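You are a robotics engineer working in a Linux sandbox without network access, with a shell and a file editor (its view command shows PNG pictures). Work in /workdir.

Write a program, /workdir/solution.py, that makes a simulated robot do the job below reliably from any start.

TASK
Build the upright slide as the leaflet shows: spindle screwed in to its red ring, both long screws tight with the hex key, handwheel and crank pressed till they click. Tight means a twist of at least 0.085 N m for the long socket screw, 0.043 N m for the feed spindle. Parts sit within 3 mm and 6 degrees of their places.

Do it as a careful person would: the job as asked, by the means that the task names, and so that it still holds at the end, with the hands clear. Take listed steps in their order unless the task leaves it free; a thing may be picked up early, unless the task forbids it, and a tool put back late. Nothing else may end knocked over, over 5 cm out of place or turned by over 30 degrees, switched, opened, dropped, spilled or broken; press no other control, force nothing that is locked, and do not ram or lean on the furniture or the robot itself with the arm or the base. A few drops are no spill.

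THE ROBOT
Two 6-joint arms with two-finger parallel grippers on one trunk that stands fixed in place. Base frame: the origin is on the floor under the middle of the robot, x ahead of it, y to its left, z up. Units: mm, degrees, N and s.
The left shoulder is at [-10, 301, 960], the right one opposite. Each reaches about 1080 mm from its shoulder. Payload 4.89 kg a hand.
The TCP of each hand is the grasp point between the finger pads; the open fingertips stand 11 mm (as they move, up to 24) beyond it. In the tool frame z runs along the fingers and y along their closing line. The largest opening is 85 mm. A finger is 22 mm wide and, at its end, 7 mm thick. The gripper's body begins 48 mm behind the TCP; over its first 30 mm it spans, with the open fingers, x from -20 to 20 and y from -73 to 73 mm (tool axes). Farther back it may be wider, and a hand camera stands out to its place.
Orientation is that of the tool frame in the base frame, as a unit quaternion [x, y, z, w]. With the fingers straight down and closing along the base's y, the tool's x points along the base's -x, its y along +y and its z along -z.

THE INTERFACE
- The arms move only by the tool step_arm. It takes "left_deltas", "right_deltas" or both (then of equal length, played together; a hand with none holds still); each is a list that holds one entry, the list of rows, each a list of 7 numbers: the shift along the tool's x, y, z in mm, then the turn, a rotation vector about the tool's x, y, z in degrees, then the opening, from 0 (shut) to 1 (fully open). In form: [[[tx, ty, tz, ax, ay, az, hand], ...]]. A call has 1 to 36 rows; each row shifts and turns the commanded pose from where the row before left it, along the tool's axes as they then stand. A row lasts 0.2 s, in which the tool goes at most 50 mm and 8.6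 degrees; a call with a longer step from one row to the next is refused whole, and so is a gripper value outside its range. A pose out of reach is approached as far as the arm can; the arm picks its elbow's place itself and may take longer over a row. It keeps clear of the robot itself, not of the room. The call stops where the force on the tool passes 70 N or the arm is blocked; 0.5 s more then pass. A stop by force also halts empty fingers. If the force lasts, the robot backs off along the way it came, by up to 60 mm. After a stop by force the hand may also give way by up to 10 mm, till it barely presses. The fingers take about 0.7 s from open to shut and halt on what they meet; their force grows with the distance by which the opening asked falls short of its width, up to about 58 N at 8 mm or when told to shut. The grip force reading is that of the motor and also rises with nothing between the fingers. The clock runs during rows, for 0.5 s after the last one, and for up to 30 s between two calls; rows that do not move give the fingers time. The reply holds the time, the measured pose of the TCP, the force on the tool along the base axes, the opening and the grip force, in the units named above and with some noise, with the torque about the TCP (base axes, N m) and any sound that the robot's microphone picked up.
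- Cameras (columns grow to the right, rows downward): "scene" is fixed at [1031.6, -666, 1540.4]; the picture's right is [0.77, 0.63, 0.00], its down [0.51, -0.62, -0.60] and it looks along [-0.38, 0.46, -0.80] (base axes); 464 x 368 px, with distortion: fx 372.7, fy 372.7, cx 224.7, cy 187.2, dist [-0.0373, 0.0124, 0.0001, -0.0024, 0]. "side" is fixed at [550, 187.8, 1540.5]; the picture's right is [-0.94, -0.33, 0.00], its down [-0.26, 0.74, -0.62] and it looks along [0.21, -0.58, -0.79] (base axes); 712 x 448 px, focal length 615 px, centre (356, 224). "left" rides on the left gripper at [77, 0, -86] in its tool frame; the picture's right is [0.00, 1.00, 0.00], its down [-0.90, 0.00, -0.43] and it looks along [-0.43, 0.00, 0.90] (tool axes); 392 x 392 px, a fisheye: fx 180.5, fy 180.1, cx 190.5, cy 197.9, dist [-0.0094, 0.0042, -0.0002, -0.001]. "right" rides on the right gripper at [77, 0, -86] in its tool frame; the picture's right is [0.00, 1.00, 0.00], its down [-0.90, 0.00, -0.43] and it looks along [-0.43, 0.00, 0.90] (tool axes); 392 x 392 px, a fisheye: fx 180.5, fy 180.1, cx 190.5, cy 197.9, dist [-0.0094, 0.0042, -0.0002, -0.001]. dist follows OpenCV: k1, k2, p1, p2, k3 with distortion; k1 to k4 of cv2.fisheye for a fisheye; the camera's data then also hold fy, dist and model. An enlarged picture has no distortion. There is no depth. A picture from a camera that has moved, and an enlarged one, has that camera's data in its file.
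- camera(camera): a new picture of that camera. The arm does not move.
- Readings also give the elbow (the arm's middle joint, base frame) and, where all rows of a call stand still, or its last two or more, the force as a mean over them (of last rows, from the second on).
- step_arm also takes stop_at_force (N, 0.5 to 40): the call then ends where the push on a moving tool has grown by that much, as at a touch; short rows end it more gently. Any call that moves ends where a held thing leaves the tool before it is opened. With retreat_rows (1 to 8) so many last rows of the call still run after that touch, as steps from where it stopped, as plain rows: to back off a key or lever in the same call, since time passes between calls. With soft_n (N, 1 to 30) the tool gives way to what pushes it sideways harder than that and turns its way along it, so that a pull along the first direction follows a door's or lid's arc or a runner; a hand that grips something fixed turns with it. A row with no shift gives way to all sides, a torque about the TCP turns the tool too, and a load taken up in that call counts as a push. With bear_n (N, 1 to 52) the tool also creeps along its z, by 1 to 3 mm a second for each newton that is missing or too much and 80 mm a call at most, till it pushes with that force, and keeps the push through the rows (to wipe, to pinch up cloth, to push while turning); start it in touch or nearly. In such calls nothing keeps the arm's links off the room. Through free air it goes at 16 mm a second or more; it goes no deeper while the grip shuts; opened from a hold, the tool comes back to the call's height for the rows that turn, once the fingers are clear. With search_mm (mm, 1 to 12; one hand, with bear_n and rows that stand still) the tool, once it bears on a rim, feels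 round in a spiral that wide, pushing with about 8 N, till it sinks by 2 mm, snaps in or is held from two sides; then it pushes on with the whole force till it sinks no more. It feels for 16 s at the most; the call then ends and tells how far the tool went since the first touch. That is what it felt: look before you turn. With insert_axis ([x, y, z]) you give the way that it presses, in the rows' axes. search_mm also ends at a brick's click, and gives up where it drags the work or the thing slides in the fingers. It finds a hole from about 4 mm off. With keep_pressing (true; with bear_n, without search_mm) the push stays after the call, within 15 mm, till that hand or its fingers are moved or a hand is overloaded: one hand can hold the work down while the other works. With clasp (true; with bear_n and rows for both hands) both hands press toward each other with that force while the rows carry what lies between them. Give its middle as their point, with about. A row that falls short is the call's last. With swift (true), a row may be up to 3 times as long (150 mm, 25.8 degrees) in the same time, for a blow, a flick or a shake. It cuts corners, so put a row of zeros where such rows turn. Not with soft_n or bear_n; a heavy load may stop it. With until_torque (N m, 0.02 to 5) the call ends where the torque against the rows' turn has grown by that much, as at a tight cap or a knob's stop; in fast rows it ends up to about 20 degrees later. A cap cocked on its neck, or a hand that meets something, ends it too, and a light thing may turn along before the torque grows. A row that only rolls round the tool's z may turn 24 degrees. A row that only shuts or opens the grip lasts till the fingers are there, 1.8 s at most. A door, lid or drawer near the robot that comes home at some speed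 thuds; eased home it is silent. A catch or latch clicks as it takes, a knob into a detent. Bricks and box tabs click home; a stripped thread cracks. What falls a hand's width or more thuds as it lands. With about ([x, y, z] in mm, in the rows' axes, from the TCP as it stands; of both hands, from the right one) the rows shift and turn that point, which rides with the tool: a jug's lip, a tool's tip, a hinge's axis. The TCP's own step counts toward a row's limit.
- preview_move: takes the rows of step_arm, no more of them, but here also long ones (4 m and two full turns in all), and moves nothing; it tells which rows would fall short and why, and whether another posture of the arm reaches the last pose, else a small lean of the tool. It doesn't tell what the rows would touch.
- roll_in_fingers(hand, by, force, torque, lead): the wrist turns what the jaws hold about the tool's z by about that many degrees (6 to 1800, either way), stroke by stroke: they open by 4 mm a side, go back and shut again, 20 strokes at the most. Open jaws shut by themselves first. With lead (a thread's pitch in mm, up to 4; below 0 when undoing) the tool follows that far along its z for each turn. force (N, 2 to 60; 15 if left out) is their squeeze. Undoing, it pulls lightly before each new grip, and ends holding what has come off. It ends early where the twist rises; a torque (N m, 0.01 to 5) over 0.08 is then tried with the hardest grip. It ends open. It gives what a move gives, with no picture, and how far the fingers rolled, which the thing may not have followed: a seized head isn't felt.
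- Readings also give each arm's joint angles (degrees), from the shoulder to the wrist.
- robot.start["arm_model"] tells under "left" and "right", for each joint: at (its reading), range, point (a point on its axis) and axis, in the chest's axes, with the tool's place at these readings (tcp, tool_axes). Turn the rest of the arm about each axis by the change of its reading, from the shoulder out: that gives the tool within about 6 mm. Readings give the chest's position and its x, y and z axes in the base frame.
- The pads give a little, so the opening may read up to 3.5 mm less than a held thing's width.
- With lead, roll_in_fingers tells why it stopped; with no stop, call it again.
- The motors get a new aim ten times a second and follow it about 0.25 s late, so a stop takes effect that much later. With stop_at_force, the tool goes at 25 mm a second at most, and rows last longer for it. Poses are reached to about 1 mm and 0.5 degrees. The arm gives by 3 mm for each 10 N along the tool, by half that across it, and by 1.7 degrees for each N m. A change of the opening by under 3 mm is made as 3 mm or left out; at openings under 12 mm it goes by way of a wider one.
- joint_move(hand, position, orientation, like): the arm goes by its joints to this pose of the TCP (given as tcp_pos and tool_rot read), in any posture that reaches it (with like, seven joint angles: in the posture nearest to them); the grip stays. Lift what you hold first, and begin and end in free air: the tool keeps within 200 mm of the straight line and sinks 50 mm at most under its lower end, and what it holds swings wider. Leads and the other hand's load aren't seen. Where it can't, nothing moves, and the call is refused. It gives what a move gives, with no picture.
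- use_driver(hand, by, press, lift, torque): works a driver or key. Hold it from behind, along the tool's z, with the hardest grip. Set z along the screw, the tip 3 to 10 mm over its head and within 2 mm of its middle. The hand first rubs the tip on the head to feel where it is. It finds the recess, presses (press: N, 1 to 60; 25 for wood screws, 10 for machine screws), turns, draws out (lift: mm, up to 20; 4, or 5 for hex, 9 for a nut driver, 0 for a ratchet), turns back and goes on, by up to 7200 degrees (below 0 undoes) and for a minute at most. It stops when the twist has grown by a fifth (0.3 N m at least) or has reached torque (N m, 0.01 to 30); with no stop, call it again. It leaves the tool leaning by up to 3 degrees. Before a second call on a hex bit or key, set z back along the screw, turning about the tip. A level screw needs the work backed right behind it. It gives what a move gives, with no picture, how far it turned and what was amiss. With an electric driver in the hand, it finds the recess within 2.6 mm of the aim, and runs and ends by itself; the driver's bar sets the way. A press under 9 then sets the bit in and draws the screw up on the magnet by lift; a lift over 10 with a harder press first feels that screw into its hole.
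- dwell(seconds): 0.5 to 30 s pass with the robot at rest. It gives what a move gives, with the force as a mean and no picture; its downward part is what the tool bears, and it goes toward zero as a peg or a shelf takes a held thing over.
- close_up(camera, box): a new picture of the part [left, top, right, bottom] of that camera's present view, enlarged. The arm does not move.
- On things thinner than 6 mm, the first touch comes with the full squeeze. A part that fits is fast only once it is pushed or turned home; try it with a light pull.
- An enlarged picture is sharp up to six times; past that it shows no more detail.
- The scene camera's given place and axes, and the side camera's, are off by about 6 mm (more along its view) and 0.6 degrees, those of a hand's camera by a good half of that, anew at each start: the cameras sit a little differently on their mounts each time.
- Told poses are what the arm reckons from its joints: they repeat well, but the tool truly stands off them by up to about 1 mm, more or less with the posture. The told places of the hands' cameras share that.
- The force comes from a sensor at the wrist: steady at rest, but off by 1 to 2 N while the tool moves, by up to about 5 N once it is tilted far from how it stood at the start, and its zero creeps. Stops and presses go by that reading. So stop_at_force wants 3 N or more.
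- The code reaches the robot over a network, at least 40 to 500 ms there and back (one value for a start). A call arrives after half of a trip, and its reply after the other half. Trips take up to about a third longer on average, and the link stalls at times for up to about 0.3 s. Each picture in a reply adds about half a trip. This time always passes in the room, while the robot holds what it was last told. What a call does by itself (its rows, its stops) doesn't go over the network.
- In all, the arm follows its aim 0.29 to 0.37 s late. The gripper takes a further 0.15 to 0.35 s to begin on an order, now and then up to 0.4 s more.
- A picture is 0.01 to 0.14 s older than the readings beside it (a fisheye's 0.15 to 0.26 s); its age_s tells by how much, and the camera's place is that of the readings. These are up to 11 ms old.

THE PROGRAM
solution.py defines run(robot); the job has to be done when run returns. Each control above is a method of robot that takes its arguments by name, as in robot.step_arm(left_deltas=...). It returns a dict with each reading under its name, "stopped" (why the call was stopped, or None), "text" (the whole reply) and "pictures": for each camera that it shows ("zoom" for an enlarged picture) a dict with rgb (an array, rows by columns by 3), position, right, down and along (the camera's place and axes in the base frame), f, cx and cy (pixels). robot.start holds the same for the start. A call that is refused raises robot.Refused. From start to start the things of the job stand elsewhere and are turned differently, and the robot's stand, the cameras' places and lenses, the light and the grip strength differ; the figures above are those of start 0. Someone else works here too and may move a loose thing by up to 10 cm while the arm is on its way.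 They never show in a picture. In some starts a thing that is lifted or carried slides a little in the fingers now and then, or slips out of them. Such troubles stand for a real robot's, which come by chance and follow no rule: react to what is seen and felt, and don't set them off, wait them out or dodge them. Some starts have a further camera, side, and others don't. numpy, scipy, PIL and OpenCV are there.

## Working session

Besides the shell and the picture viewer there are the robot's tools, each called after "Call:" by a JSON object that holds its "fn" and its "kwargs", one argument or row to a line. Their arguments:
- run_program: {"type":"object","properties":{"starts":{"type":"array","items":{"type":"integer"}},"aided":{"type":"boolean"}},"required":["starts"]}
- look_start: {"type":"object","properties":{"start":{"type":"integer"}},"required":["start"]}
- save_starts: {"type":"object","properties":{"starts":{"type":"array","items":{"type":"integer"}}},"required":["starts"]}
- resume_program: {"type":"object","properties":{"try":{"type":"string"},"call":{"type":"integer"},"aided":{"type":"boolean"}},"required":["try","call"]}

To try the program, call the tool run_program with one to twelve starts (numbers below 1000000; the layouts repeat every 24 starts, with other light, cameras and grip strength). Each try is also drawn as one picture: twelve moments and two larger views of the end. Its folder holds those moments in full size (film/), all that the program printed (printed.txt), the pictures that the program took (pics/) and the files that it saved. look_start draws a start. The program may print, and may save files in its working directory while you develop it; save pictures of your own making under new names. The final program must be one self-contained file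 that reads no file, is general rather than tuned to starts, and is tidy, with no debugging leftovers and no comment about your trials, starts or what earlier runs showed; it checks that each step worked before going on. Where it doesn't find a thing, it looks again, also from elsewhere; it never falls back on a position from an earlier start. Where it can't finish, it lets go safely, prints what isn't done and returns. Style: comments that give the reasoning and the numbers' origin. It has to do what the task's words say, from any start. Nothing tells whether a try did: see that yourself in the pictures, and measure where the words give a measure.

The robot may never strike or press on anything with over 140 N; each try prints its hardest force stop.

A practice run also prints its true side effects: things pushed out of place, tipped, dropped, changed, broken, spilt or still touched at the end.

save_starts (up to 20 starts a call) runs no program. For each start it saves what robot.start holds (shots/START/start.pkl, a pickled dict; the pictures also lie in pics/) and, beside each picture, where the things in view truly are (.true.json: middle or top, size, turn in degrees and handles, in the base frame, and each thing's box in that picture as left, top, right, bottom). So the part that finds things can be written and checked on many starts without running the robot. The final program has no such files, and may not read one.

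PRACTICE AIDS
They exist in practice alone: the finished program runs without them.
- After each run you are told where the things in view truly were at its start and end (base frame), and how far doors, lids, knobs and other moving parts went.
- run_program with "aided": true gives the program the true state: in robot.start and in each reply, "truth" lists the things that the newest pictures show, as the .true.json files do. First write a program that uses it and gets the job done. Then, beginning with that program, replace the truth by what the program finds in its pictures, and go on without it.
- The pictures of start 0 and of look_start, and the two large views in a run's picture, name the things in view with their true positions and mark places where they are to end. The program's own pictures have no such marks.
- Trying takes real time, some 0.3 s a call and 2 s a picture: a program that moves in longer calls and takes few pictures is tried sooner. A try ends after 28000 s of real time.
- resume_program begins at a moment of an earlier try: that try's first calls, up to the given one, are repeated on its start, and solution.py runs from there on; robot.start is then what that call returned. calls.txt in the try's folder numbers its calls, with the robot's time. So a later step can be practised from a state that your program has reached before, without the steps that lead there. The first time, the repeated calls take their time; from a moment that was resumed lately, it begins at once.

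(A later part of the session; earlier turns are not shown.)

```bash
cd /workdir; ls; wc -l p*.py solution.py; cat build.sh; cat mockset.sh; cat mockall.sh
```

```text
__pycache__
a1.py
a10.py
a11.py
a12.py
a2.py
a3.py
a4.py
a5.py
a6.py
a7.py
a8.py
a9.py
an1.py
an2.py
bak
bak24
bak27
base.py
build.sh
chk_settle.py
d1.py
d18.py
d2.py
d21.py
d22.py
d23.py
d24.py
d25.py
data.pkl
dbg.py
dbg1.py
dbg2.py
dbg3.py
dbg4.py
drops.py
dv.py
e1.py
e10.py
e11.py
e12.py
e13.py
e14.py
e15.py
e16.py
e17.py
e18.py
e19.py
e2.py
e20.py
e21.py
e22.py
e23.py
e24.py
e25.py
e26.py
e27.py
e28.py
e3.py
e4.py
e5.py
e6.py
e7.py
e8.py
e9.py
ed.py
fake.py
farstat.py
holdset.py
hooks.py
hooks_drop.py
hooks_dropall.py
hooks_rec.py
keyslides.py
lay.py
leaf.py
leaflets.pkl
leans.py
mk.sh
mock.py
mockall.sh
mockset.sh
moved.py
moves.py
oddv.py
p1_shapes.py
p2_vision.py
p3_bench.py
p4_hand.py
p5_grasp.py
p6_job.py
pics
plan_test.py
r025.py
rect.py
runs
sheet.py
shots
solution.py
start0
stats.py
t1.py
t2.py
t_corner.py
t_h2.py
t_h3.py
t_key.py
t_odd.py
t_odd2.py
t_odd3.py
t_rod.py
t_seat.py
t_sunk.py
t_survey.py
t_wheel.py
tmp
tools.py
v.py
x1.py
x2.py
x3.py
x4.py
   340 p1_shapes.py
   254 p2_vision.py
   262 p3_bench.py
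   502 p4_hand.py
   107 p5_grasp.py
   954 p6_job.py
    40 plan_test.py
  2419 solution.py
  4878 total
#!/bin/bash
cd /workdir; cat p1_shapes.py p2_vision.py p3_bench.py p4_hand.py p5_grasp.py p6_job.py "$@" > solution.py; python3 -m py_compile solution.py
#!/bin/bash
# usage: mockset.sh OUT seeds...
cd /workdir; out=$1; shift; printf "%s\n" "$@" | OMP_NUM_THREADS=1 xargs -P 2 -n 1 timeout 900 python3 mock.py > tmp/$out.raw 2>&1
sort -n tmp/$out.raw | sed -e 's/>>Not done: \([^;]*\);[^|]*/NOT DONE \1 /' -e 's/>>The upright slide is built./OK/' | python3 -c "
import sys,itertools
for l in sys.stdin: print(' | '.join(k for k,_ in itertools.groupby(l.rstrip().split(' | '))))" > tmp/$out.txt
#!/bin/bash
cd /workdir; python3 mock.py 0 2 4 6 8 10 12 14 16 18 20 22 > tmp/m1.txt 2>&1 & python3 mock.py 1 3 5 7 9 11 13 15 17 19 21 23 > tmp/m2.txt 2>&1; wait
cat tmp/m1.txt tmp/m2.txt | sort -n | sed -e 's/>>Not done: \([^;]*\);[^|]*/NOT DONE \1 /' -e 's/>>The upright slide is built./OK/' | python3 -c "
import sys,itertools
for l in sys.stdin: print(' | '.join(k for k,_ in itertools.groupby(l.rstrip().split(' | '))))"
```

```bash
cd /workdir; cat p1_shapes.py
```

```text
"""Builds the upright slide of the leaflet with one arm and its hand camera.

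The program finds the bench by its bolted racks, calibrates the hand camera on the columns
that stand there and surveys the loose parts.  Each part is then measured from straight above,
picked up, measured again in the fingers, and lowered onto its freshly measured seat until it
is felt to rest at the right height.

Units are mm, degrees and N.  Poses are 4x4 matrices, in the base frame unless said otherwise.
"""
import contextlib
import copy
import functools
import itertools
from collections import namedtuple

import cv2
import numpy as np
from scipy import ndimage
from scipy.optimize import least_squares
from scipy.spatial.transform import Rotation


class Setback(Exception):
    """A step did not work out; it may be tried again."""


class Unreachable(Setback):
    """The arm finds no way to a place."""


class Dropped(Setback):
    """A part has left the fingers."""

    def __init__(self, part):
        super().__init__(f"the {part.name} left the fingers")
        self.part = part


# ------------------------------------------------------------------------------------ poses

X, Y, Z = np.eye(3)


def shift(vector):
    pose = np.eye(4)
    pose[:3, 3] = vector
    return pose


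def turn(axis, degrees, pivot=(0, 0, 0)):
    pose = np.eye(4)
    pose[:3, :3] = cv2.Rodrigues(np.radians(degrees) * np.asarray(axis, float))[0]
    pose[:3, 3] = pivot - pose[:3, :3] @ pivot
    return pose


def upright(position, yaw=0.0):
    return shift(position) @ turn(Z, yaw)


def tool_pose(position, yaw, lean=0.0):
    """Fingers down and closing across `yaw`; a lean tips them toward that direction."""
    return upright(position, yaw) @ turn(Y, 180 - lean)


def moved_to(pose, position):
    return shift(position - pose[:3, 3]) @ pose


def carry(pose, points):
    return np.asarray(points, float) @ pose[:3, :3].T + pose[:3, 3]


def inverse(pose):
    return np.linalg.inv(pose)


def length(vectors):
    return np.linalg.norm(vectors, axis=-1)


def heading(vector):
    return np.degrees(np.arctan2(vector[1], vector[0]))


def wrapped(degrees):
    return (degrees + 180) % 360 - 180


def around(point, width):
    """Eight points on a level circle."""
    angles = np.radians(range(0, 360, 45))
    return point + width / 2 * (np.outer(np.cos(angles), X) + np.outer(np.sin(angles), Y))


def rotation_between(start, end):
    """The rotation vector from one pose to another, in the first one's axes."""
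    return Rotation.from_matrix(start[:3, :3].T @ end[:3, :3]).as_rotvec(degrees=True)


# ----------------------------------------------------------------------------------- shapes

class Shape:
    """Boxes and turned bodies, for distances, and their edges, for matching with pictures."""

    def __init__(self):
        self.middles, self.halves, self.is_round = [], [], []
        self.low, self.high = np.full(3, np.inf), np.full(3, -np.inf)
        self.circles, self.lines, self.barrels = [], [], []
        self.fillets = []

    def solid(self, xs, ys, zs, is_round=False):
        low, high = np.sort(np.array([xs, ys, zs], float)).T
        self.low, self.high = np.minimum(self.low, low), np.maximum(self.high, high)
        self.middles.append((low + high) / 2)
        self.halves.append((high - low) / 2)
        self.is_round.append(is_round)
        return self

    def box(self, xs, ys, zs, chamfer=0.0):
        """A block with its edges; the chamfer runs round its top."""
        def outline(inset, z):
            return [np.array([xs[i] + inset * (1 - 2 * i), ys[j] + inset * (1 - 2 * j), z])
                    for i, j in ((0, 0), (1, 0), (1, 1), (0, 1))]
        loops = [outline(0, zs[0]), outline(0, zs[1] - chamfer)]
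        self.lines += zip(*loops)
        for loop in loops + [outline(chamfer, zs[1])] * (chamfer > 0):
            self.lines += zip(loop, loop[1:] + loop[:1])
        return self.solid(xs, ys, zs)

    def rounded(self, xs, ys, zs, radius):
        """A block with rounded edges, which show only where they are part of its outline."""
        sides = np.array([xs, ys, zs], float)
        for along in range(3):
            for signs in itertools.product((-1, 1), repeat=2):
                outward = np.insert(signs, along, 0)
                middle = sides.mean(1) + outward * (np.ptp(sides, axis=1) / 2 - radius)
                half = np.eye(3)[along] * (np.ptp(sides[along]) / 2 - radius)
                self.fillets.append((middle - half, middle + half, radius, outward))
        return self.solid(*sides + np.array([0.3, -0.3]) * radius)

    def turned(self, *profile):
        """A body of revolution about z from its (radius, height) profile, bottom to top."""
        self.circles += [(np.array([0.0, 0.0, z]), radius, 0) for radius, z in profile]
        for (r0, z0), (r1, z1) in zip(profile, profile[1:]):
            radius = min(r0, r1)
            if z1 > z0:
                self.solid((-radius, radius), (-radius, radius), (z0, z1), is_round=True)
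                self.barrels += [(radius, z0, z1)] * (r0 == r1)
        return self

    def holes(self, xs, z, bore, mouth=None):
        """Holes along the x axis; where the mouth is chamfered, the bore begins that much deeper."""
        circles = [(bore, 0)] if mouth is None else [(bore, mouth - bore), (mouth, 0)]
        self.circles += [(np.array([x, 0.0, z]), *circle) for x in xs for circle in circles]
        return self

    @property
    def is_rod(self):
        return np.argmax(self.high - self.low) == 2

    def distance(self, points):
        """The signed distance of points, given in the shape's frame, from its surface."""
        halves, is_round = np.array(self.halves), np.array(self.is_round)
        offset = abs(points[..., None, :] - np.array(self.middles))
        beyond = offset - halves
        radial = np.hypot(offset[..., 0], offset[..., 1]) - halves[:, 0]
        beyond[..., 0] = np.where(is_round, radial, beyond[..., 0])
        beyond[..., 1] = np.where(is_round, -np.inf, beyond[..., 1])
        return (length(np.maximum(beyond, 0)) + np.minimum(beyond.max(-1), 0)).min(-1)

    def surface(self, spacing):
        """Points spread over the outside of every solid."""
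        points = []
        for middle, half, is_round in zip(self.middles, self.halves, self.is_round):
            axes = [np.linspace(-1, 1, int(np.ceil(2 * h / spacing)) + 1) for h in half]
            grid = np.stack(np.meshgrid(*axes), -1).reshape(-1, 3)
            grid = grid[abs(grid).max(1) == 1]
            if is_round:
                grid[:, :2] /= np.maximum(1, length(grid[:, :2]))[:, None]
            points.append(middle + grid * half)
        return np.vstack(points)

    def edges(self, eye, spacing):
        """Points on all edges and on the outlines seen from `eye`, with their tangents."""
        lines, points, tangents = list(self.lines), [], []
        for radius, z0, z1 in self.barrels:
            if length(eye[:2]) > radius:
                for side in (-1, 1):
                    angle = np.arctan2(eye[1], eye[0]) + side * np.arccos(radius / length(eye[:2]))
                    base = radius * np.array([np.cos(angle), np.sin(angle), 0])
                    lines.append((base + z0 * Z, base + z1 * Z))
        for start, end, radius, outward in self.fillets:
            normal = np.cross(end - start, eye - start)
            normal *= np.sign(normal @ outward) / length(normal)
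            if (normal * outward >= 0).all():
                lines.append((start + radius * normal, end + radius * normal))
        for start, end in lines:
            count = max(1, int(length(end - start) / spacing))
            points.append(start + np.outer((np.arange(count) + 0.5) / count, end - start))
            tangents.append(np.tile((end - start) / length(end - start), (count, 1)))
        for middle, radius, depth in self.circles:
            sight = eye - middle  # a sunk circle is drawn where it appears in the face
            middle = middle + depth * sight * [1, 1, 0] / max(sight[2], length(sight) / 3)
            # Small circles get more than their share of points: they mark where parts mate.
            count = 4 * max(8, int(np.pi * radius / spacing / 2))
            angles = np.arange(count) * 2 * np.pi / count
            outward = np.outer(np.cos(angles), X) + np.outer(np.sin(angles), Y)
            points.append(middle + radius * outward)
            tangents.append(np.cross(Z, outward))
        return np.vstack(points), np.vstack(tangents)


class Thing:
    """A shape at a pose, and the hole that it stands in, if any."""

    def __init__(self, shape, pose, name="", hole=None):
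        self.shape, self.pose, self.name, self.hole = shape, pose, name, hole
        self.has_fallen = False  # if so, it may lie any way up and on top of other things
        self.missed_at = []  # where it was thought to lie since then, but was not got hold of

    @property
    def position(self):
        return self.pose[:3, 3]

    @property
    def middle(self):
        return carry(self.pose, (self.shape.low + self.shape.high) / 2)

    @property
    def top(self):
        """The upper end of its axis."""
        return carry(self.pose, self.shape.high * Z)

    def corners(self):
        return carry(self.pose, list(itertools.product(*zip(self.shape.low, self.shape.high))))

    def distance(self, points, within=np.inf):
        """Signed distances; those of `within` and more are not worked out."""
        local = carry(inverse(self.pose), points)
        near = ((local > self.shape.low - within) & (local < self.shape.high + within)).all(-1)
        result = np.full(near.shape, float(within))
        if near.any():
            result[near] = self.shape.distance(local[near])
        return result


def suppose(thing, question, **changes):
    """The answer to a question if the thing had another pose or shape."""
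    was = {name: getattr(thing, name) for name in changes}
    vars(thing).update(changes)
    try:
        return question()
    finally:
        vars(thing).update(was)


def in_sight(points, eye, things):
    """Which points are not hidden from the eye by any of the things."""
    rays = eye - points
    # Fine steps near the point catch its own part; later ones are finer than a finger is thick.
    steps = np.concatenate([[0.7, 1.5, 2.5, 4], np.arange(6, length(rays).min() - 30, 4)])
    samples = points[:, None] + (rays / length(rays)[:, None])[:, None] * steps[:, None]
    seen = np.ones(len(points), bool)
    low, high = samples.min((0, 1)), samples.max((0, 1))
    for thing in things:
        corners = thing.corners()
        if (corners.max(0) > low).all() and (corners.min(0) < high).all():
            seen[seen] = (thing.distance(samples[seen], within=1) > -0.1).all(1)
    return seen


def face(*rims, bore=()):
    """Circles about the origin: the rims at the end of a rod and the mouth of a hole."""
    outer = max(*rims, *bore, 0)
    shape = Shape().solid((-outer, outer), (-outer, outer), (-0.1, 0), is_round=True)
    for circles in [*zip(rims), *[bore] * bool(bore)]:
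        shape.holes([0], 0, *circles)
    return shape


# The parts, as measured in enlarged pictures.  Each stands on its origin as it does in the
# finished slide, with x along the line of the columns and the table's slots toward -y.
COLUMN_OFFSET = 24.0
CRANK_OFFSET = 19.0
BOTH_COLUMNS = (-COLUMN_OFFSET, COLUMN_OFFSET)
SHAPES = {
    "foot": Shape().box((-58, 58), (-38, 38), (0, 22), 0.9).holes(BOTH_COLUMNS, 22, 7.1, 8.15),
    "column": Shape().turned((6.5, 0), (7, 0.5), (7, 99.5), (6.5, 100)).holes([0], 100, 3.2, 4.1),
    "buffer ring": Shape().turned((12, 0), (12, 7.8)).holes([0], 8, 7.2, 8.4),
    "table": Shape().box((-38, 38), (-21, 13), (0, 35.8)).holes(BOTH_COLUMNS, 36, 7.15)
                    .turned((9, 36), (9, 41.5), (8.5, 42)).holes([0], 42, 4.35, 5.7)
                    .holes(BOTH_COLUMNS, 0, 7.15).holes([0], 0, 5),
    "spindle": Shape().turned((4.2, 0), (5, 0.8), (5, 37.5), (9, 37.5), (9, 43.3), (5, 43.5),
                              (5, 75.3), (4, 75.5), (4, 84.1), (3.05, 85)),
    "thrust ring": Shape().turned((10, 0), (10, 6.6), (9.6, 7)).holes([0], 7, 5.1, 6.25),
    "head plate": Shape().box((-38, 38), (-16, 16), (0, 16), 0.8).holes([0], 16, 5.1, 5.9)
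                         .holes(BOTH_COLUMNS, 16, 3.3, 4).holes(BOTH_COLUMNS, 0, 7.6).holes([0], 0, 10.8),
    "screw": Shape().turned((2.4, 0), (3, 0.6), (3, 118), (5, 118), (5, 123.5), (4.5, 124))
                    .holes([0], 124, 2.8),
    "key": Shape().turned((2.7, 0), (2.7, 70), (7.7, 70), (7.7, 91))
                  .rounded((-34, 34), (-8, 8), (90, 106), 4),
    "collar": Shape().turned((13, 0), (13, 11.8)).holes([0], 12, 5.1, 5.7),
    "handwheel": Shape().turned((12, 0), (27, 6), (27, 15), (26, 16)).holes([0], 16, 4.05, 4.55)
                        .holes([CRANK_OFFSET], 16, 3.15).holes([0], 0, 4.3),
    "crank": Shape().turned((2.4, 0), (3, 0.6), (3, 8), (6.4, 8), (6.4, 34.2), (4.7, 36)),
}
# Faces to aim by.
FOOT_HOLE, PLATE_HOLE, CRANK_HOLE = face(bore=(7.1, 8.15)), face(bore=(3.3, 4)), face(3.15)
COLUMN_TOP, NUT_MOUTH = face(6.5, 7, bore=(3.2, 4.1)), face(8.5, 9, bore=(4.35, 5.7))
SCREW_HEAD, COLLAR_TOP = face(2.8, 4.5, 5), face(13, bore=(5.1, 5.7))
SPINDLE_TOP = face(3.05, 4).holes([0], -9.6, 5)
ROUND_PARTS = ("column", "buffer ring", "spindle", "thrust ring", "screw", "collar", "handwheel", "crank")
# The ways in which a part can lie, as a tilt and a roll about its own axis.  All but the first
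# come only of a fall; rings and columns are the same either way up.
UPRIGHT, ON_SIDE, ON_BACK = (0, 0), (90, 0), (180, 0)
LYING = {
    "foot": [UPRIGHT],
    "table": [UPRIGHT, ON_BACK, ON_SIDE, (90, 90), (90, 180), (90, 270)],
    "head plate": [UPRIGHT, ON_BACK, ON_SIDE, (90, 90)],
    "handwheel": [UPRIGHT, ON_BACK, ON_SIDE],
    "buffer ring": [UPRIGHT, ON_SIDE], "thrust ring": [UPRIGHT, ON_SIDE], "collar": [UPRIGHT, ON_SIDE],
    "column": [ON_SIDE, UPRIGHT], "screw": [ON_SIDE],
    "spindle": [(94, 0), UPRIGHT],  # it lies level on its ring, or 7 degrees down at the top
    "crank": [ON_SIDE, UPRIGHT, ON_BACK], "key": [(90, 90)],
}


@functools.lru_cache(None)
def rests(kind):
    """The poses in which a part can lie on z = 0, about the origin."""
    shape = SHAPES[kind]
    poses = [turn(Y, tilt) @ turn(Z, roll) for tilt, roll in LYING[kind]]
    return [shift([*-Thing(shape, pose).middle[:2], -carry(pose, shape.surface(2))[:, 2].min()]) @ pose
            for pose in poses]


def topple(kind, pose):
    """How far a part is tipped from the way it should lie: 1 for a quarter turn, 2 on its back."""
    return rests(kind)[0][2, 2] - pose[2, 2]
```

```bash
cd /workdir; (./mockset.sh s2000 2019 2024 2025 2027 2028 2031 2034 2037 2043 2048 2049 2051 2052 2055 2058 2061 > /dev/null 2>&1 &) ; cat p2_vision.py p3_bench.py
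```

```text
# ----------------------------------------------------------------------------------- vision

def camera_pose(data):
    pose = np.eye(4)
    pose[:3] = np.array([data["right"], data["down"], data["along"], data["position"]], float).T
    return pose


def project(lens, pose, points):
    """Pixels of points, for a camera with these lens data at this pose."""
    local = carry(inverse(pose), points)
    off_axis = length(local[..., :2]) + 1e-9
    if lens.get("model") == "fisheye":
        radius = np.arctan2(off_axis, local[..., 2])
    else:
        radius = np.minimum(off_axis / np.maximum(local[..., 2], 1e-6), 20)
    k1, k2 = lens.get("dist", (0, 0))[:2]
    scale = radius * (1 + k1 * radius ** 2 + k2 * radius ** 4) / off_axis
    focal = np.array([lens["f"], lens.get("fy", lens["f"])])
    return local[..., :2] * scale[..., None] * focal + [lens["cx"], lens["cy"]]


def sample(image, pixels):
    """The image at an array of pixels; zero outside it."""
    flat = pixels.reshape(-1, 2).astype(np.float32)
    rows = np.resize(flat, (-(-len(flat) // 1024), 1024, 2))  # OpenCV limits a map's sides
    values = cv2.remap(image, rows, None, cv2.INTER_LINEAR)
    return values.reshape(-1, *image.shape[2:])[:len(flat)].reshape(pixels.shape[:-1] + image.shape[2:])


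def smooth(image, sigma):
    return cv2.GaussianBlur(image, (0, 0), sigma)


def edge_map(tone, blur):
    """Edge direction as a doubled angle, about 1 long on any clear edge, light or dark.

    Doubling makes an edge count the same whichever side is brighter, as shiny parts need.
    """
    soft = smooth(tone, blur)
    dx, dy = (cv2.Sobel(soft, cv2.CV_32F, *order, scale=1 / 8) for order in ((1, 0), (0, 1)))
    energy = (dx * dx + dy * dy).sum(-1)
    grain = 3 * np.median(energy) + (0.012 / blur) ** 2
    doubled = np.dstack([(dx * dx - dy * dy).sum(-1), 2 * (dx * dy).sum(-1)])
    return doubled / (0.5 * energy + smooth(energy, 1.5 * blur) + grain)[..., None]


class Picture:
    """A picture with its camera's pose and the things that may block the view."""

    def __init__(self, data, pose=None, tool=None, blockers=()):
        self.lens, self.tool, self.blockers = data, tool, list(blockers)
        self.pose = camera_pose(data) if pose is None else pose
        # On a log scale, black parts show their edges as well as bright ones do.
        self.tone = np.log(np.asarray(data["rgb"], np.float32) + 8)
        self.edge_maps = {}

    @property
    def eye(self):
        return self.pose[:3, 3]

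    def project(self, points):
        return project(self.lens, self.pose, points)

    def behind(self, things):
        """The same picture with more things that may block the view."""
        picture = copy.copy(self)
        picture.blockers = self.blockers + list(things)
        return picture

    def ray(self, pixels):
        """The directions of pixels of an enlarged picture."""
        across = (pixels - [self.lens["cx"], self.lens["cy"]]) / self.lens["f"]
        return across @ self.pose[:3, :2].T + self.pose[:3, 2]

    def holds(self, pixels, margin=3):
        return ((pixels > margin) & (pixels < np.array(self.tone.shape[1::-1]) - 1 - margin)).all(-1)

    def colours(self):
        """Log ratios green/red and green/blue and log brightness, all relative to the green mat.

        Set against the mat, they depend neither on the light nor on the camera's colour cast.
        """
        colours = smooth(self.tone, 0.8) @ np.float32([[-1, 0, 0], [1, 1, 1], [0, -1, 0]])
        mat = (colours[..., 0] > 0.27) & (colours[..., 1] > 0.04)
        return colours - (np.median(colours[mat], 0) if mat.any() else np.float32([0.4, 0.2, 4.3]))

    def unblocked(self):
        """1 where an enlarged picture shows the room and 0 where it shows the hand and its load."""
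        size = np.array(self.tone.shape[1::-1])
        pixels = (np.stack(np.meshgrid(range(50), range(50)), -1) + 0.5) * size / 50
        points = self.eye + self.ray(pixels)[..., None, :] * np.arange(40, 240, 6)[:, None]
        hidden = np.zeros((50, 50), bool)
        for thing in self.blockers:
            hidden |= (thing.distance(points, within=4) < 3).any(-1)
        return cv2.resize(np.float32(~hidden), size)

    def likeness(self, colour, points):
        """How nearly each point shows this colour, from 0 to 1; 0 where it can't be seen."""
        mean, spread = np.float32(colour)
        image = np.exp(-(((self.colours - mean) / spread) ** 2).sum(-1) / 2)
        return sample(np.minimum(1.5 * image, 1) * self.unblocked, self.project(points))

    def edge_strength(self, pixels, normals, blur):
        """How well the picture shows an edge with this normal at each pixel, up to about 1."""
        if blur not in self.edge_maps:
            self.edge_maps[blur] = edge_map(self.tone, blur)
        nx, ny = normals[..., 0], normals[..., 1]
        doubled = sample(self.edge_maps[blur], pixels)
        return doubled[..., 0] * (nx * nx - ny * ny) + doubled[..., 1] * 2 * nx * ny


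# One way in which a thing may be off: a shift along the axis or, with a pivot, a turn about it.
Play = namedtuple("Play", "axis span pivot", defaults=[None])
Match = namedtuple("Match", "pose quality amounts")


def displaced(pose, plays, amounts):
    for play, amount in zip(plays, amounts):
        step = shift(play.axis * amount) if play.pivot is None else turn(play.axis, amount, play.pivot)
        pose = step @ pose
    return pose


def flat_play(middle, reach, yaw=0.0):
    """The plays of a thing that rests on a level face; turns come first, so the pivot holds."""
    return [Play(Z, yaw, np.array(middle))] * (yaw > 0) + [Play(X, reach), Play(Y, reach)]


class Outline:
    """The edges of a thing that a picture should show, and how they move with its plays."""

    def __init__(self, picture, itself, plays, amounts):
        self.picture, self.start, self.plays = picture, itself.pose, plays
        shape, here = itself.shape, displaced(itself.pose, plays, amounts)
        spacing = length(shape.high - shape.low) / 90
        points, tangents = shape.edges(carry(inverse(here), picture.eye), spacing)
        world = carry(here, points)
        rays = world - picture.eye
        end_on = length(np.cross(tangents @ here[:3, :3].T, rays)) < 0.2 * length(rays)
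        keep = picture.holds(picture.project(world)) & ~end_on
        if keep.any():
            others = [thing for thing in picture.blockers if thing is not itself]
            keep[keep] = in_sight(world[keep], picture.eye, [Thing(shape, here), *others])
        self.points, self.tangents = points[keep], tangents[keep]

    def at(self, amounts):
        """Pixels, their normals, and the pixels' motion per unit of each play."""
        def pixels(points, change=0):
            return self.picture.project(carry(displaced(self.start, self.plays, amounts + change), points))
        base = pixels(self.points)
        along = pixels(self.points + 0.1 * self.tangents) - base
        normals = along[:, ::-1] * [1, -1] / (length(along)[:, None] + 1e-9)
        motion = [(pixels(self.points, 0.1 * unit) - base) / 0.1 for unit in np.eye(len(amounts))]
        return base, normals, np.stack(motion, -1)


def match(picture, thing, plays):
    """Moves a thing within its plays until its edges lie on the picture's.

    A grid search on blurred edges proposes places, least squares refines each, and the one with
    the greatest share of its edges in the picture wins: that share is the quality.
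    """
    spans, nothing = np.array([play.span for play in plays], float), np.zeros(len(plays))
    outline = Outline(picture, thing, plays, nothing)
    if len(outline.points) < 20:
        return Match(thing.pose, 0.0, nothing)
    pixels, normals, motion = outline.at(nothing)
    reach = spans * np.sqrt((motion ** 2).sum(1).mean(0))
    for blur in (1.5, 2.2, 3.3, 5, 7.5):
        counts = 2 * np.round(reach / (1.3 * blur)).astype(int) + 1
        if counts.prod() < 12000:
            break
    axes = [np.linspace(-span, span, n) if n > 1 else [0.0] for span, n in zip(spans, counts)]
    grid = np.stack(np.meshgrid(*axes, indexing="ij"), -1)
    few = np.random.default_rng(0).permutation(len(pixels))[:160]
    trial = pixels[few] + np.tensordot(grid, motion[few], ([-1], [-1]))
    score = picture.edge_strength(trial, normals[few], blur).mean(-1)
    peaks = score == ndimage.maximum_filter(score, 3)
    results = []
    for amounts in grid[peaks][np.argsort(-score[peaks])[:4]]:
        outline = Outline(picture, thing, plays, amounts)
        if len(outline.points) >= 20:
            results.append(refine(outline, amounts, spans, blur))
    return max(results, key=lambda result: result.quality, default=Match(thing.pose, 0.0, nothing))


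def refine(outline, amounts, spans, first_blur):
    """Pulls each edge point toward the nearest strong edge across it, at ever finer blur."""
    picture = outline.picture
    for blur in [blur for blur in (7.5, 5, 3.3, 2.2, 1.5, 1, 1) if blur <= first_blur]:
        offsets = np.linspace(-2.5, 2.5, 21) * blur
        for _ in range(2):
            pixels, normals, motion = outline.at(amounts)
            across = pixels[:, None] + normals[:, None] * offsets[:, None]
            strength = picture.edge_strength(across, normals[:, None], blur)
            best = (strength * np.exp(-(offsets / blur) ** 2 / 18)).argmax(1)
            miss, height = offsets[best], np.clip(strength.max(1), 0, 1)
            slope, change = np.einsum("ni,nik->nk", normals, motion), np.zeros(len(amounts))
            for _ in range(4):
                weight = height ** 2 / (1 + ((miss - slope @ change) / (0.7 * blur)) ** 2)
                # Errors of the model are shared by its points, so they count as 20 measurements.
                weight *= 20 / len(weight) / blur ** 2
                prior = np.diag((2 / spans) ** 2)
                change = np.linalg.solve(slope.T * weight @ slope + prior,
                                         slope.T * weight @ miss - prior @ amounts)
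            amounts = amounts + change
    pixels, normals, _ = outline.at(amounts)
    near = pixels[:, None] + normals[:, None] * np.array([-0.8, 0, 0.8])[:, None]
    quality = np.clip(picture.edge_strength(near, normals[:, None], 1).max(1) / 0.5, 0, 1).mean()
    return Match(displaced(outline.start, outline.plays, amounts), float(quality), amounts)


def edge_fit(picture, thing):
    """The mean strength of the picture's edges along a thing's, as it stands."""
    outline = Outline(picture, thing, [Play(X, 1)], np.zeros(1))
    if len(outline.points) == 0:
        return 0.0
    pixels, normals, _ = outline.at(np.zeros(1))
    return picture.edge_strength(pixels, normals, 1.5).mean()


def footprints(evidence, grid, shape, rest, yaws, count):
    """The poses at which a shape's footprint is best filled with evidence and set off from its
    surroundings, each with a score of up to 1.

    `evidence` runs from -1 to 1 over a regular `grid` of points, whose columns follow the base's
    x and whose rows its y.  `rest` sets the shape down on z = 0, about the origin.
    """
    cell = grid[0, 1, 0] - grid[0, 0, 0]
    thing = Thing(shape, rest)
    half = int(length(thing.corners()[:, :2]).max() / cell) + 4
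    steps = np.arange(-half, half + 1) * cell
    heights = np.linspace(0, thing.corners()[:, 2].max(), 7)
    gap = thing.distance(np.stack(np.meshgrid(steps, steps, heights), -1), 4 * cell).min(-1)
    inside, around = gap < 0, (gap > cell / 2) & (gap < 3.5 * cell)
    template = np.float32(inside / inside.sum() - around / around.sum()) / 2
    scores = []
    for yaw in yaws:
        turned = cv2.warpAffine(template, cv2.getRotationMatrix2D((half, half), -yaw, 1), template.shape)
        scores.append(cv2.filter2D(np.float32(evidence), -1, turned, borderType=cv2.BORDER_CONSTANT))
    best, which = np.max(scores, 0), np.argmax(scores, 0)
    peaks = np.argwhere(best == ndimage.maximum_filter(best, half))
    peaks = sorted(map(tuple, peaks), key=lambda peak: -best[peak])[:count]
    return [(best[peak], upright(grid[peak], yaws[which[peak]]) @ rest) for peak in peaks]


def level_grid(middle, reach, cell):
    steps = np.arange(-reach, reach, cell)
    return np.stack(np.meshgrid(steps, steps, [0.0]), -1)[:, :, 0] + middle


# ------------------------------------------------------------------------------------ bench

# Colours as Picture.colours gives them: the mean and the spread seen across pictures.
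MAT = ((0, 0, 0), (0.1, 0.1, 0.8))
WOOD = ((-0.8, 0.14, -0.4), (0.25, 0.15, 0.5))
WHITE = ((-0.38, -0.14, 0.7), (0.12, 0.1, 0.5))
BLACK = ((-0.39, -0.13, -1.0), (0.14, 0.12, 0.5))
STEEL = ((-0.33, -0.12, 0.3), (0.15, 0.12, 0.9))
BRASS = ((-0.52, 0.39, 0.25), (0.15, 0.18, 0.6))
COLOURS = {
    "foot": ((-0.13, -0.34, -0.1), (0.1, 0.1, 0.5)),
    "buffer ring": ((-1.7, -0.2, -1.0), (0.5, 0.2, 0.6)),
    "head plate": ((-0.36, -0.2, -0.5), (0.12, 0.1, 0.35)),
    "key": ((-0.14, -0.55, -0.3), (0.15, 0.2, 0.6)),
    "thrust ring": BRASS, "table": WHITE, "collar": WHITE, "handwheel": WHITE,
    "crank": BLACK, "screw": BLACK, "column": STEEL, "spindle": STEEL,
}

# The bench's frame lies on the mat under the first column, with x along the racks, away from
# the robot.  The racks are bolted down, so once they are found, so are the bench's edges and
# all else that is fixed to it.  The sizes were measured in the hand camera's pictures.
NOMINAL_BENCH_HEIGHT = 740.0
RACKS = (Shape().box((-18, 108), (-17, 17), (0, 36)).box((-18, 108), (51, 85), (0, 36))
         .holes([0, 45], 104, 3.2, 4.1).holes([0, 45], 104, 6.5).holes([0, 45], 103.5, 7))  # and both columns
WOODWORK = (Shape().solid((-18, 108), (-17, 17), (0, 36)).solid((-18, 108), (51, 85), (0, 36))
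            .solid((-22, 152), (163, 197), (0, 22)).solid((197, 231), (213, 247), (0, 32))
            .solid((153, 187), (10, 40), (0, 12)))
RACK_HOLES = {"column": [(0, 0), (45, 0)], "spindle": [(90, 0)], "screw": [(-3, 68), (33, 68)], "key": [(91, 68)]}
RACK_MOUTHS = {"column": face(7.6), "spindle": face(5.6), "screw": face(3.6), "key": face(3.5)}
RACK_FLOOR, RACK_DEPTH = 4.0, 32.0  # the holes end this far above the mat and are this deep
LOOSE_PARTS = ("foot", "table", "handwheel", "head plate", "collar", "crank", "thrust ring",
               "buffer ring", "buffer ring")
MAT_LOW, MAT_HIGH = np.array([-85, -590]), np.array([280, 160])  # the part of it that is free
LEAFLET_LEAN, LEAFLET_WIDTH = 27, 450
FIXTURES = (
    (Shape().solid((-85, 600), (-590, 690), (-40, 0)), np.eye(4)),  # bench top
    (WOODWORK, np.eye(4)),
    (Shape().solid((-30, 120), (-10, 10), (0, 6)).solid((-30, 120), (58, 78), (0, 6))
     .solid((-34, 164), (170, 190), (0, 6)).solid((160, 180), (-3, 53), (0, 6))
     .solid((204, 224), (200, 260), (0, 6)), np.eye(4)),  # bolted tabs
    (Shape().solid((-15, 145), (172, 188), (0, 75)).solid((198, 230), (214, 246), (0, 150))
     .solid((-85, 280), (245, 690), (0, 60)), np.eye(4)),  # the other kit and its screwdriver
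    (Shape().solid((0, 200), (165, 690), (0, 340)), shift(280 * X) @ turn(Y, LEAFLET_LEAN)),  # its leaflet
    (Shape().solid((-600, 600), (-700, -585), (-700, 900)), np.eye(4)),  # wall
    (Shape().solid((-1100, -186), (-700, -480), (-700, 900)), np.eye(4)),  # door frame
)


# The pose of a part that stands in it, how deep it is, and the face to aim by.
Hole = namedtuple("Hole", "pose depth mouth")


def leaflet(frame, ends):
    """A leaflet that leans back from its lower edge, which runs along the frame's y."""
    return Thing(Shape().solid((-5, 200), ends, (0, 340)), frame @ turn(Y, LEAFLET_LEAN))


def rack_guesses(pictures):
    """Frames at which wood on green, summed over the pictures, is laid out like the racks."""
    grid = level_grid([700, 0, NOMINAL_BENCH_HEIGHT + 25], 900, 5)
    evidence = np.mean([picture.likeness(WOOD, grid) - picture.likeness(MAT, grid)
                        for picture in pictures], 0)
    rest = shift([-100, -110, 0])
    found = footprints(evidence, grid, WOODWORK, rest, range(-90, 91, 3), 3)
    return [(score, shift(-25 * Z) @ pose) for score, pose in found]


class Bench:
    """What is known to stand on the bench."""

    def __init__(self):
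        self.frame = None
        self.fixtures, self.parts, self.holes = [], [], {}
        self.unsurveyed = True

    def set_frame(self, frame):
        self.frame = frame
        self.fixtures = [Thing(shape, frame @ pose) for shape, pose in FIXTURES]
        self.fixtures.append(leaflet(frame @ shift(235 * X), (-480, 170)))  # as near as it may be, until seen
        # The key's handle lies across its rack.
        self.holes = {kind: [Hole(frame @ upright([x, y, RACK_FLOOR], 90), RACK_DEPTH, RACK_MOUTHS[kind])
                             for x, y in spots] for kind, spots in RACK_HOLES.items()}
        self.parts = [Thing(SHAPES[kind], hole.pose, kind, hole)
                      for kind, holes in self.holes.items() for hole in holes]

    def find_leaflet(self, pictures):
        """The slide's leaflet stands loose; its lower edge is a long line between mat and white."""
        def beside(frames, side):
            return np.array([carry(frame, np.outer(along, Y) + side * X) for frame in frames])

        along = np.arange(-320, 321, 10)
        frames = [self.frame @ upright([x, -150, 0], slant) for x in range(200, 380, 3) for slant in range(-20, 21)]
        before, behind = beside(frames, -5), beside(frames, 5)
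        edges = np.max([picture.likeness(MAT, before) * picture.likeness(WHITE, behind) for picture in pictures], 0)
        best = edges.sum(1).argmax()
        seen = along[edges[best] > 0.5]
        if len(seen) >= 10:
            # It ends only where the mat is seen to go on past that line.
            beyond = beside([frames[best]], 20)[0]
            bare = along[np.max([picture.likeness(MAT, beyond) for picture in pictures], 0) > 0.5]
            first, last = np.percentile(seen, (15, 85))
            low, high = max([along[0], *bare[bare < first]]), min([along[-1], *bare[bare > last]])
            first, last = seen[(seen >= low) & (seen <= high)][[0, -1]]
            ends = max(low, last - LEAFLET_WIDTH), min(high, first + LEAFLET_WIDTH)
            self.fixtures[-1] = leaflet(frames[best], ends)

    @property
    def height(self):
        return self.frame[2, 3]

    @property
    def middle(self):
        return carry(self.frame, [*(MAT_LOW + MAT_HIGH) / 2, 0])

    @property
    def things(self):
        """Until every loose part has been seen, the tallest of them might lie anywhere."""
        anywhere = Shape().solid(*zip(MAT_LOW, MAT_HIGH), (0, SHAPES["table"].high[2]))
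        return self.known + [Thing(anywhere, self.frame)] * self.unsurveyed

    @property
    def known(self):
        return self.fixtures + self.parts

    def free_holes(self, kind):
        return [hole for hole in self.holes[kind] if all(part.hole is not hole for part in self.parts)]

    def inset(self, points):
        """How far points are inside the mat's edges toward the robot and the wall."""
        return (carry(inverse(self.frame), points)[..., :2] - MAT_LOW).min(-1)

    def gap(self, thing, pose, enough=40.0):
        """The least distance that a thing at this pose has from the mat's edges and other things."""
        points = carry(pose, thing.shape.surface(12))
        others = [other for other in self.known[1:] if other is not thing]
        return min(self.inset(points).min(), *[other.distance(points, enough).min() for other in others])

    def room(self, spots, ignore=()):
        """How far points on the mat are from its near edges and from all known things, up to 120."""
        points = np.stack([spots * [1, 1, 0] + (self.height + z) * Z for z in (3, 10)])
        gaps = [other.distance(points, 120).min(0) for other in self.known[1:] if other not in ignore]
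        return np.min([*gaps, self.inset(spots)], 0)

    def proposals(self, pictures, part, rest, ignore):
        """Poses on the mat at which a part's footprint shows its colour, as (score, picture, pose)."""
        top, proposals = Thing(part.shape, rest).corners()[:, 2].max(), []
        step = 3 if part.name == "screw" else 10  # so slender, it soon misses its footprint
        yaws = [0] if part.name in ROUND_PARTS and abs(rest[2, 2]) > 0.99 else range(0, 360, step)
        for picture in pictures:
            ray = picture.ray(np.array(picture.tone.shape[1::-1]) / 2)
            grid = level_grid(picture.eye + ray * (self.height + 0.8 * top - picture.eye[2]) / ray[2], 230, 2)
            # The floor and the bench's rim are as grey as steel, so they count for nothing.
            evidence = (2 * picture.likeness(COLOURS[part.name], grid) - 1) * (self.inset(grid) > 6)
            for score, pose in footprints(evidence, grid, part.shape, rest, yaws, 8):
                pose = shift(-0.8 * top * Z) @ pose
                if score > 0.2 and self.room(Thing(part.shape, pose).middle, ignore) > 1:
                    proposals.append((score, picture, pose))
        return sorted(proposals, key=lambda proposal: -proposal[0])

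    def recognise(self, pictures, part, instead_of=(), least_quality=0.6):
        """The poses at which the pictures show a loose part, one for each place, the likeliest first.

        Its colour and footprint propose places, and its edges decide between them.
        """
        def near(thing, entries):
            return sum(length((other.middle - thing.middle)[:2]) < 25 for _, other in entries)

        ways, ignore, found = rests(part.name), [part, *instead_of], []
        others = [other for other in self.known if other not in ignore]
        # The racks, their tabs and the foot are broad enough to keep up a part that lands steady on them.
        perches = self.fixtures[1:3] + [other for other in self.parts if other.name == "foot"]
        for rest in ways if part.has_fallen else ways[:1]:
            is_steady = part.name in RACK_HOLES or np.isclose(abs(rest[2, 2]), abs(ways[0][2, 2]))
            may_perch, tried = part.has_fallen and is_steady, []
            for score, picture, pose in self.proposals(pictures, part, rest, ignore + perches * int(may_perch)):
                thing = Thing(part.shape, pose, part.name)
                if len(tried) < 8 and near(thing, tried) < 3:
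                    thing.pose = landed(thing, picture.eye, others) if may_perch else pose
                    if in_sight(thing.middle[None], picture.eye, others).all():
                        thing.pose, quality, _ = match_lying(picture.behind(others), thing, 9, 12)
                        tried.append((score * quality * (quality > least_quality), thing))
            # Its holes go right through, so a head plate on its back passes for upright as well.
            favour = 1.08 if rest[2, 2] < -0.9 and part.name == "head plate" else 1
            found += [(favour * merit, thing) for merit, thing in tried if merit > 0.15]
        found.sort(key=lambda entry: -entry[0])
        return [thing.pose for i, (_, thing) in enumerate(found) if not near(thing, found[:i])]


def landed(part, eye, others):
    """The pose of a fallen part that seems to lie on the mat, if other things in fact hold it up.

    That is the lowest along the line of sight, a rod at any slope, at which it cuts into none
    of them, give or take the error of its place.  It lies no higher than the racks are.
    """
    middle, axis = part.middle, part.pose[:3, 2]
    ray, slopes, errors = (eye - middle) / (eye - middle)[2], [0], [0 * X, 3 * X, -3 * X, 3 * Y, -3 * Y]
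    if part.shape.is_rod and abs(axis[2]) < 0.5:
        slopes, errors = sorted(range(-36, 37, 3), key=abs), errors + [8 * axis, -8 * axis]
    poses = [turn(np.cross(axis, Z), slope, middle) @ part.pose for slope in slopes]
    points = np.array([carry(pose, part.shape.surface(7)) for pose in poses])[:, None] + np.array(errors)[:, None]
    near = [other for other in others if other.distance(points[0, 0], 20).min() < 20]
    for lift in range(0, 42, 2):
        gaps = [other.distance(points + lift * ray, 1).min(-1) for other in near]
        fits = np.min([np.ones(points.shape[:2]), *gaps], 0).max(-1) > -0.8
        if fits.any():
            return shift(lift * ray) @ poses[fits.argmax()]
    return part.pose


def find_crank_hole(picture, pose):
    """How clearly a picture shows the hole of a handwheel, and the wheel's pose turned to suit it."""
    hole = shift([CRANK_OFFSET, 0, SHAPES["handwheel"].high[2]])
    poses = [pose @ turn(Z, spin) for spin in range(0, 360, 3)]
    fits = [edge_fit(picture, Thing(CRANK_HOLE, pose @ hole)) for pose in poses]
    return max(fits), poses[np.argmax(fits)]


def which_way_up(picture, part, pose):
    """Flips the pose of a table or handwheel if need be: only their tops show the nut or the hole."""
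    if abs(pose[2, 2]) < 0.9 or part.name not in ("table", "handwheel"):
        return pose
    top = part.shape.high * Z
    down, up = sorted([pose, pose @ turn(Y, 180, top / 2)], key=lambda pose: pose[2, 2])
    if part.name == "table":
        return up if picture.likeness(BRASS, around(carry(up, top), 15)).max() > 0.4 else down
    return up if find_crank_hole(picture, up)[0] > 0.4 else down  # a hole gives 0.5 or more, a bare face 0.3


def match_lying(picture, part, reach, yaw):
    """Matches a part that lies on a level face, both ways round if its ends differ."""
    is_level = abs(part.pose[2, 2]) > 0.99
    if is_level and part.name in ROUND_PARTS:
        return match(picture, part, flat_play(part.middle, reach))
    # The twin of a rod that leans on something keeps that slope.
    is_propped = part.shape.is_rod and abs(part.pose[2, 2]) > 0.14
    axis = np.cross(np.cross(part.pose[:3, 2], Z), part.pose[:3, 2]) if is_propped else Z
    twins = [Thing(part.shape, turn(axis / length(axis), 180, part.middle) @ part.pose)] * (part.name == "table" or not is_level)
    return max((match(picture, thing, flat_play(part.middle, reach, yaw)) for thing in (part, *twins)),
               key=lambda found: found.quality)


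def match_held(picture, part, spot, may_have_turned):
    """Matches a part that the pads hold at a spot: as it was grasped, slid down, or anyhow.

    The pads leave it a shift along them and a turn about the closing line.  From the camera, a
    slide down looks much like a shift across, so the plainest account that fits is taken.
    """
    (x, y, z), spot = picture.tool[:3, :3].T, carry(part.pose, spot)
    slight = [Play(x, 1.5, spot), Play(y, 1)] * may_have_turned
    if may_have_turned and (part.name not in ROUND_PARTS or part.pose[:3, 2] @ z > -0.9):
        slight.insert(0, Play(z, 1.5, spot))
    lean = [Play(y, 4, spot), Play(x, 1.2)] * may_have_turned
    accounts = [(0, lean + [Play(z, 0.6)]), (0.03, lean + [Play(-Z, 20)])]
    accounts += [(0.1, [Play(y, 15, spot), Play(x, 8), Play(z, 15)])] * may_have_turned
    results = []
    for doubt, plays in accounts:
        found = match(picture, part, slight + plays)
        strain = ((found.amounts / [play.span for play in slight + plays]) ** 2).sum()
        results.append((found.quality - doubt - 0.02 * strain, found))
    return max(results, key=lambda result: result[0])[1]
```

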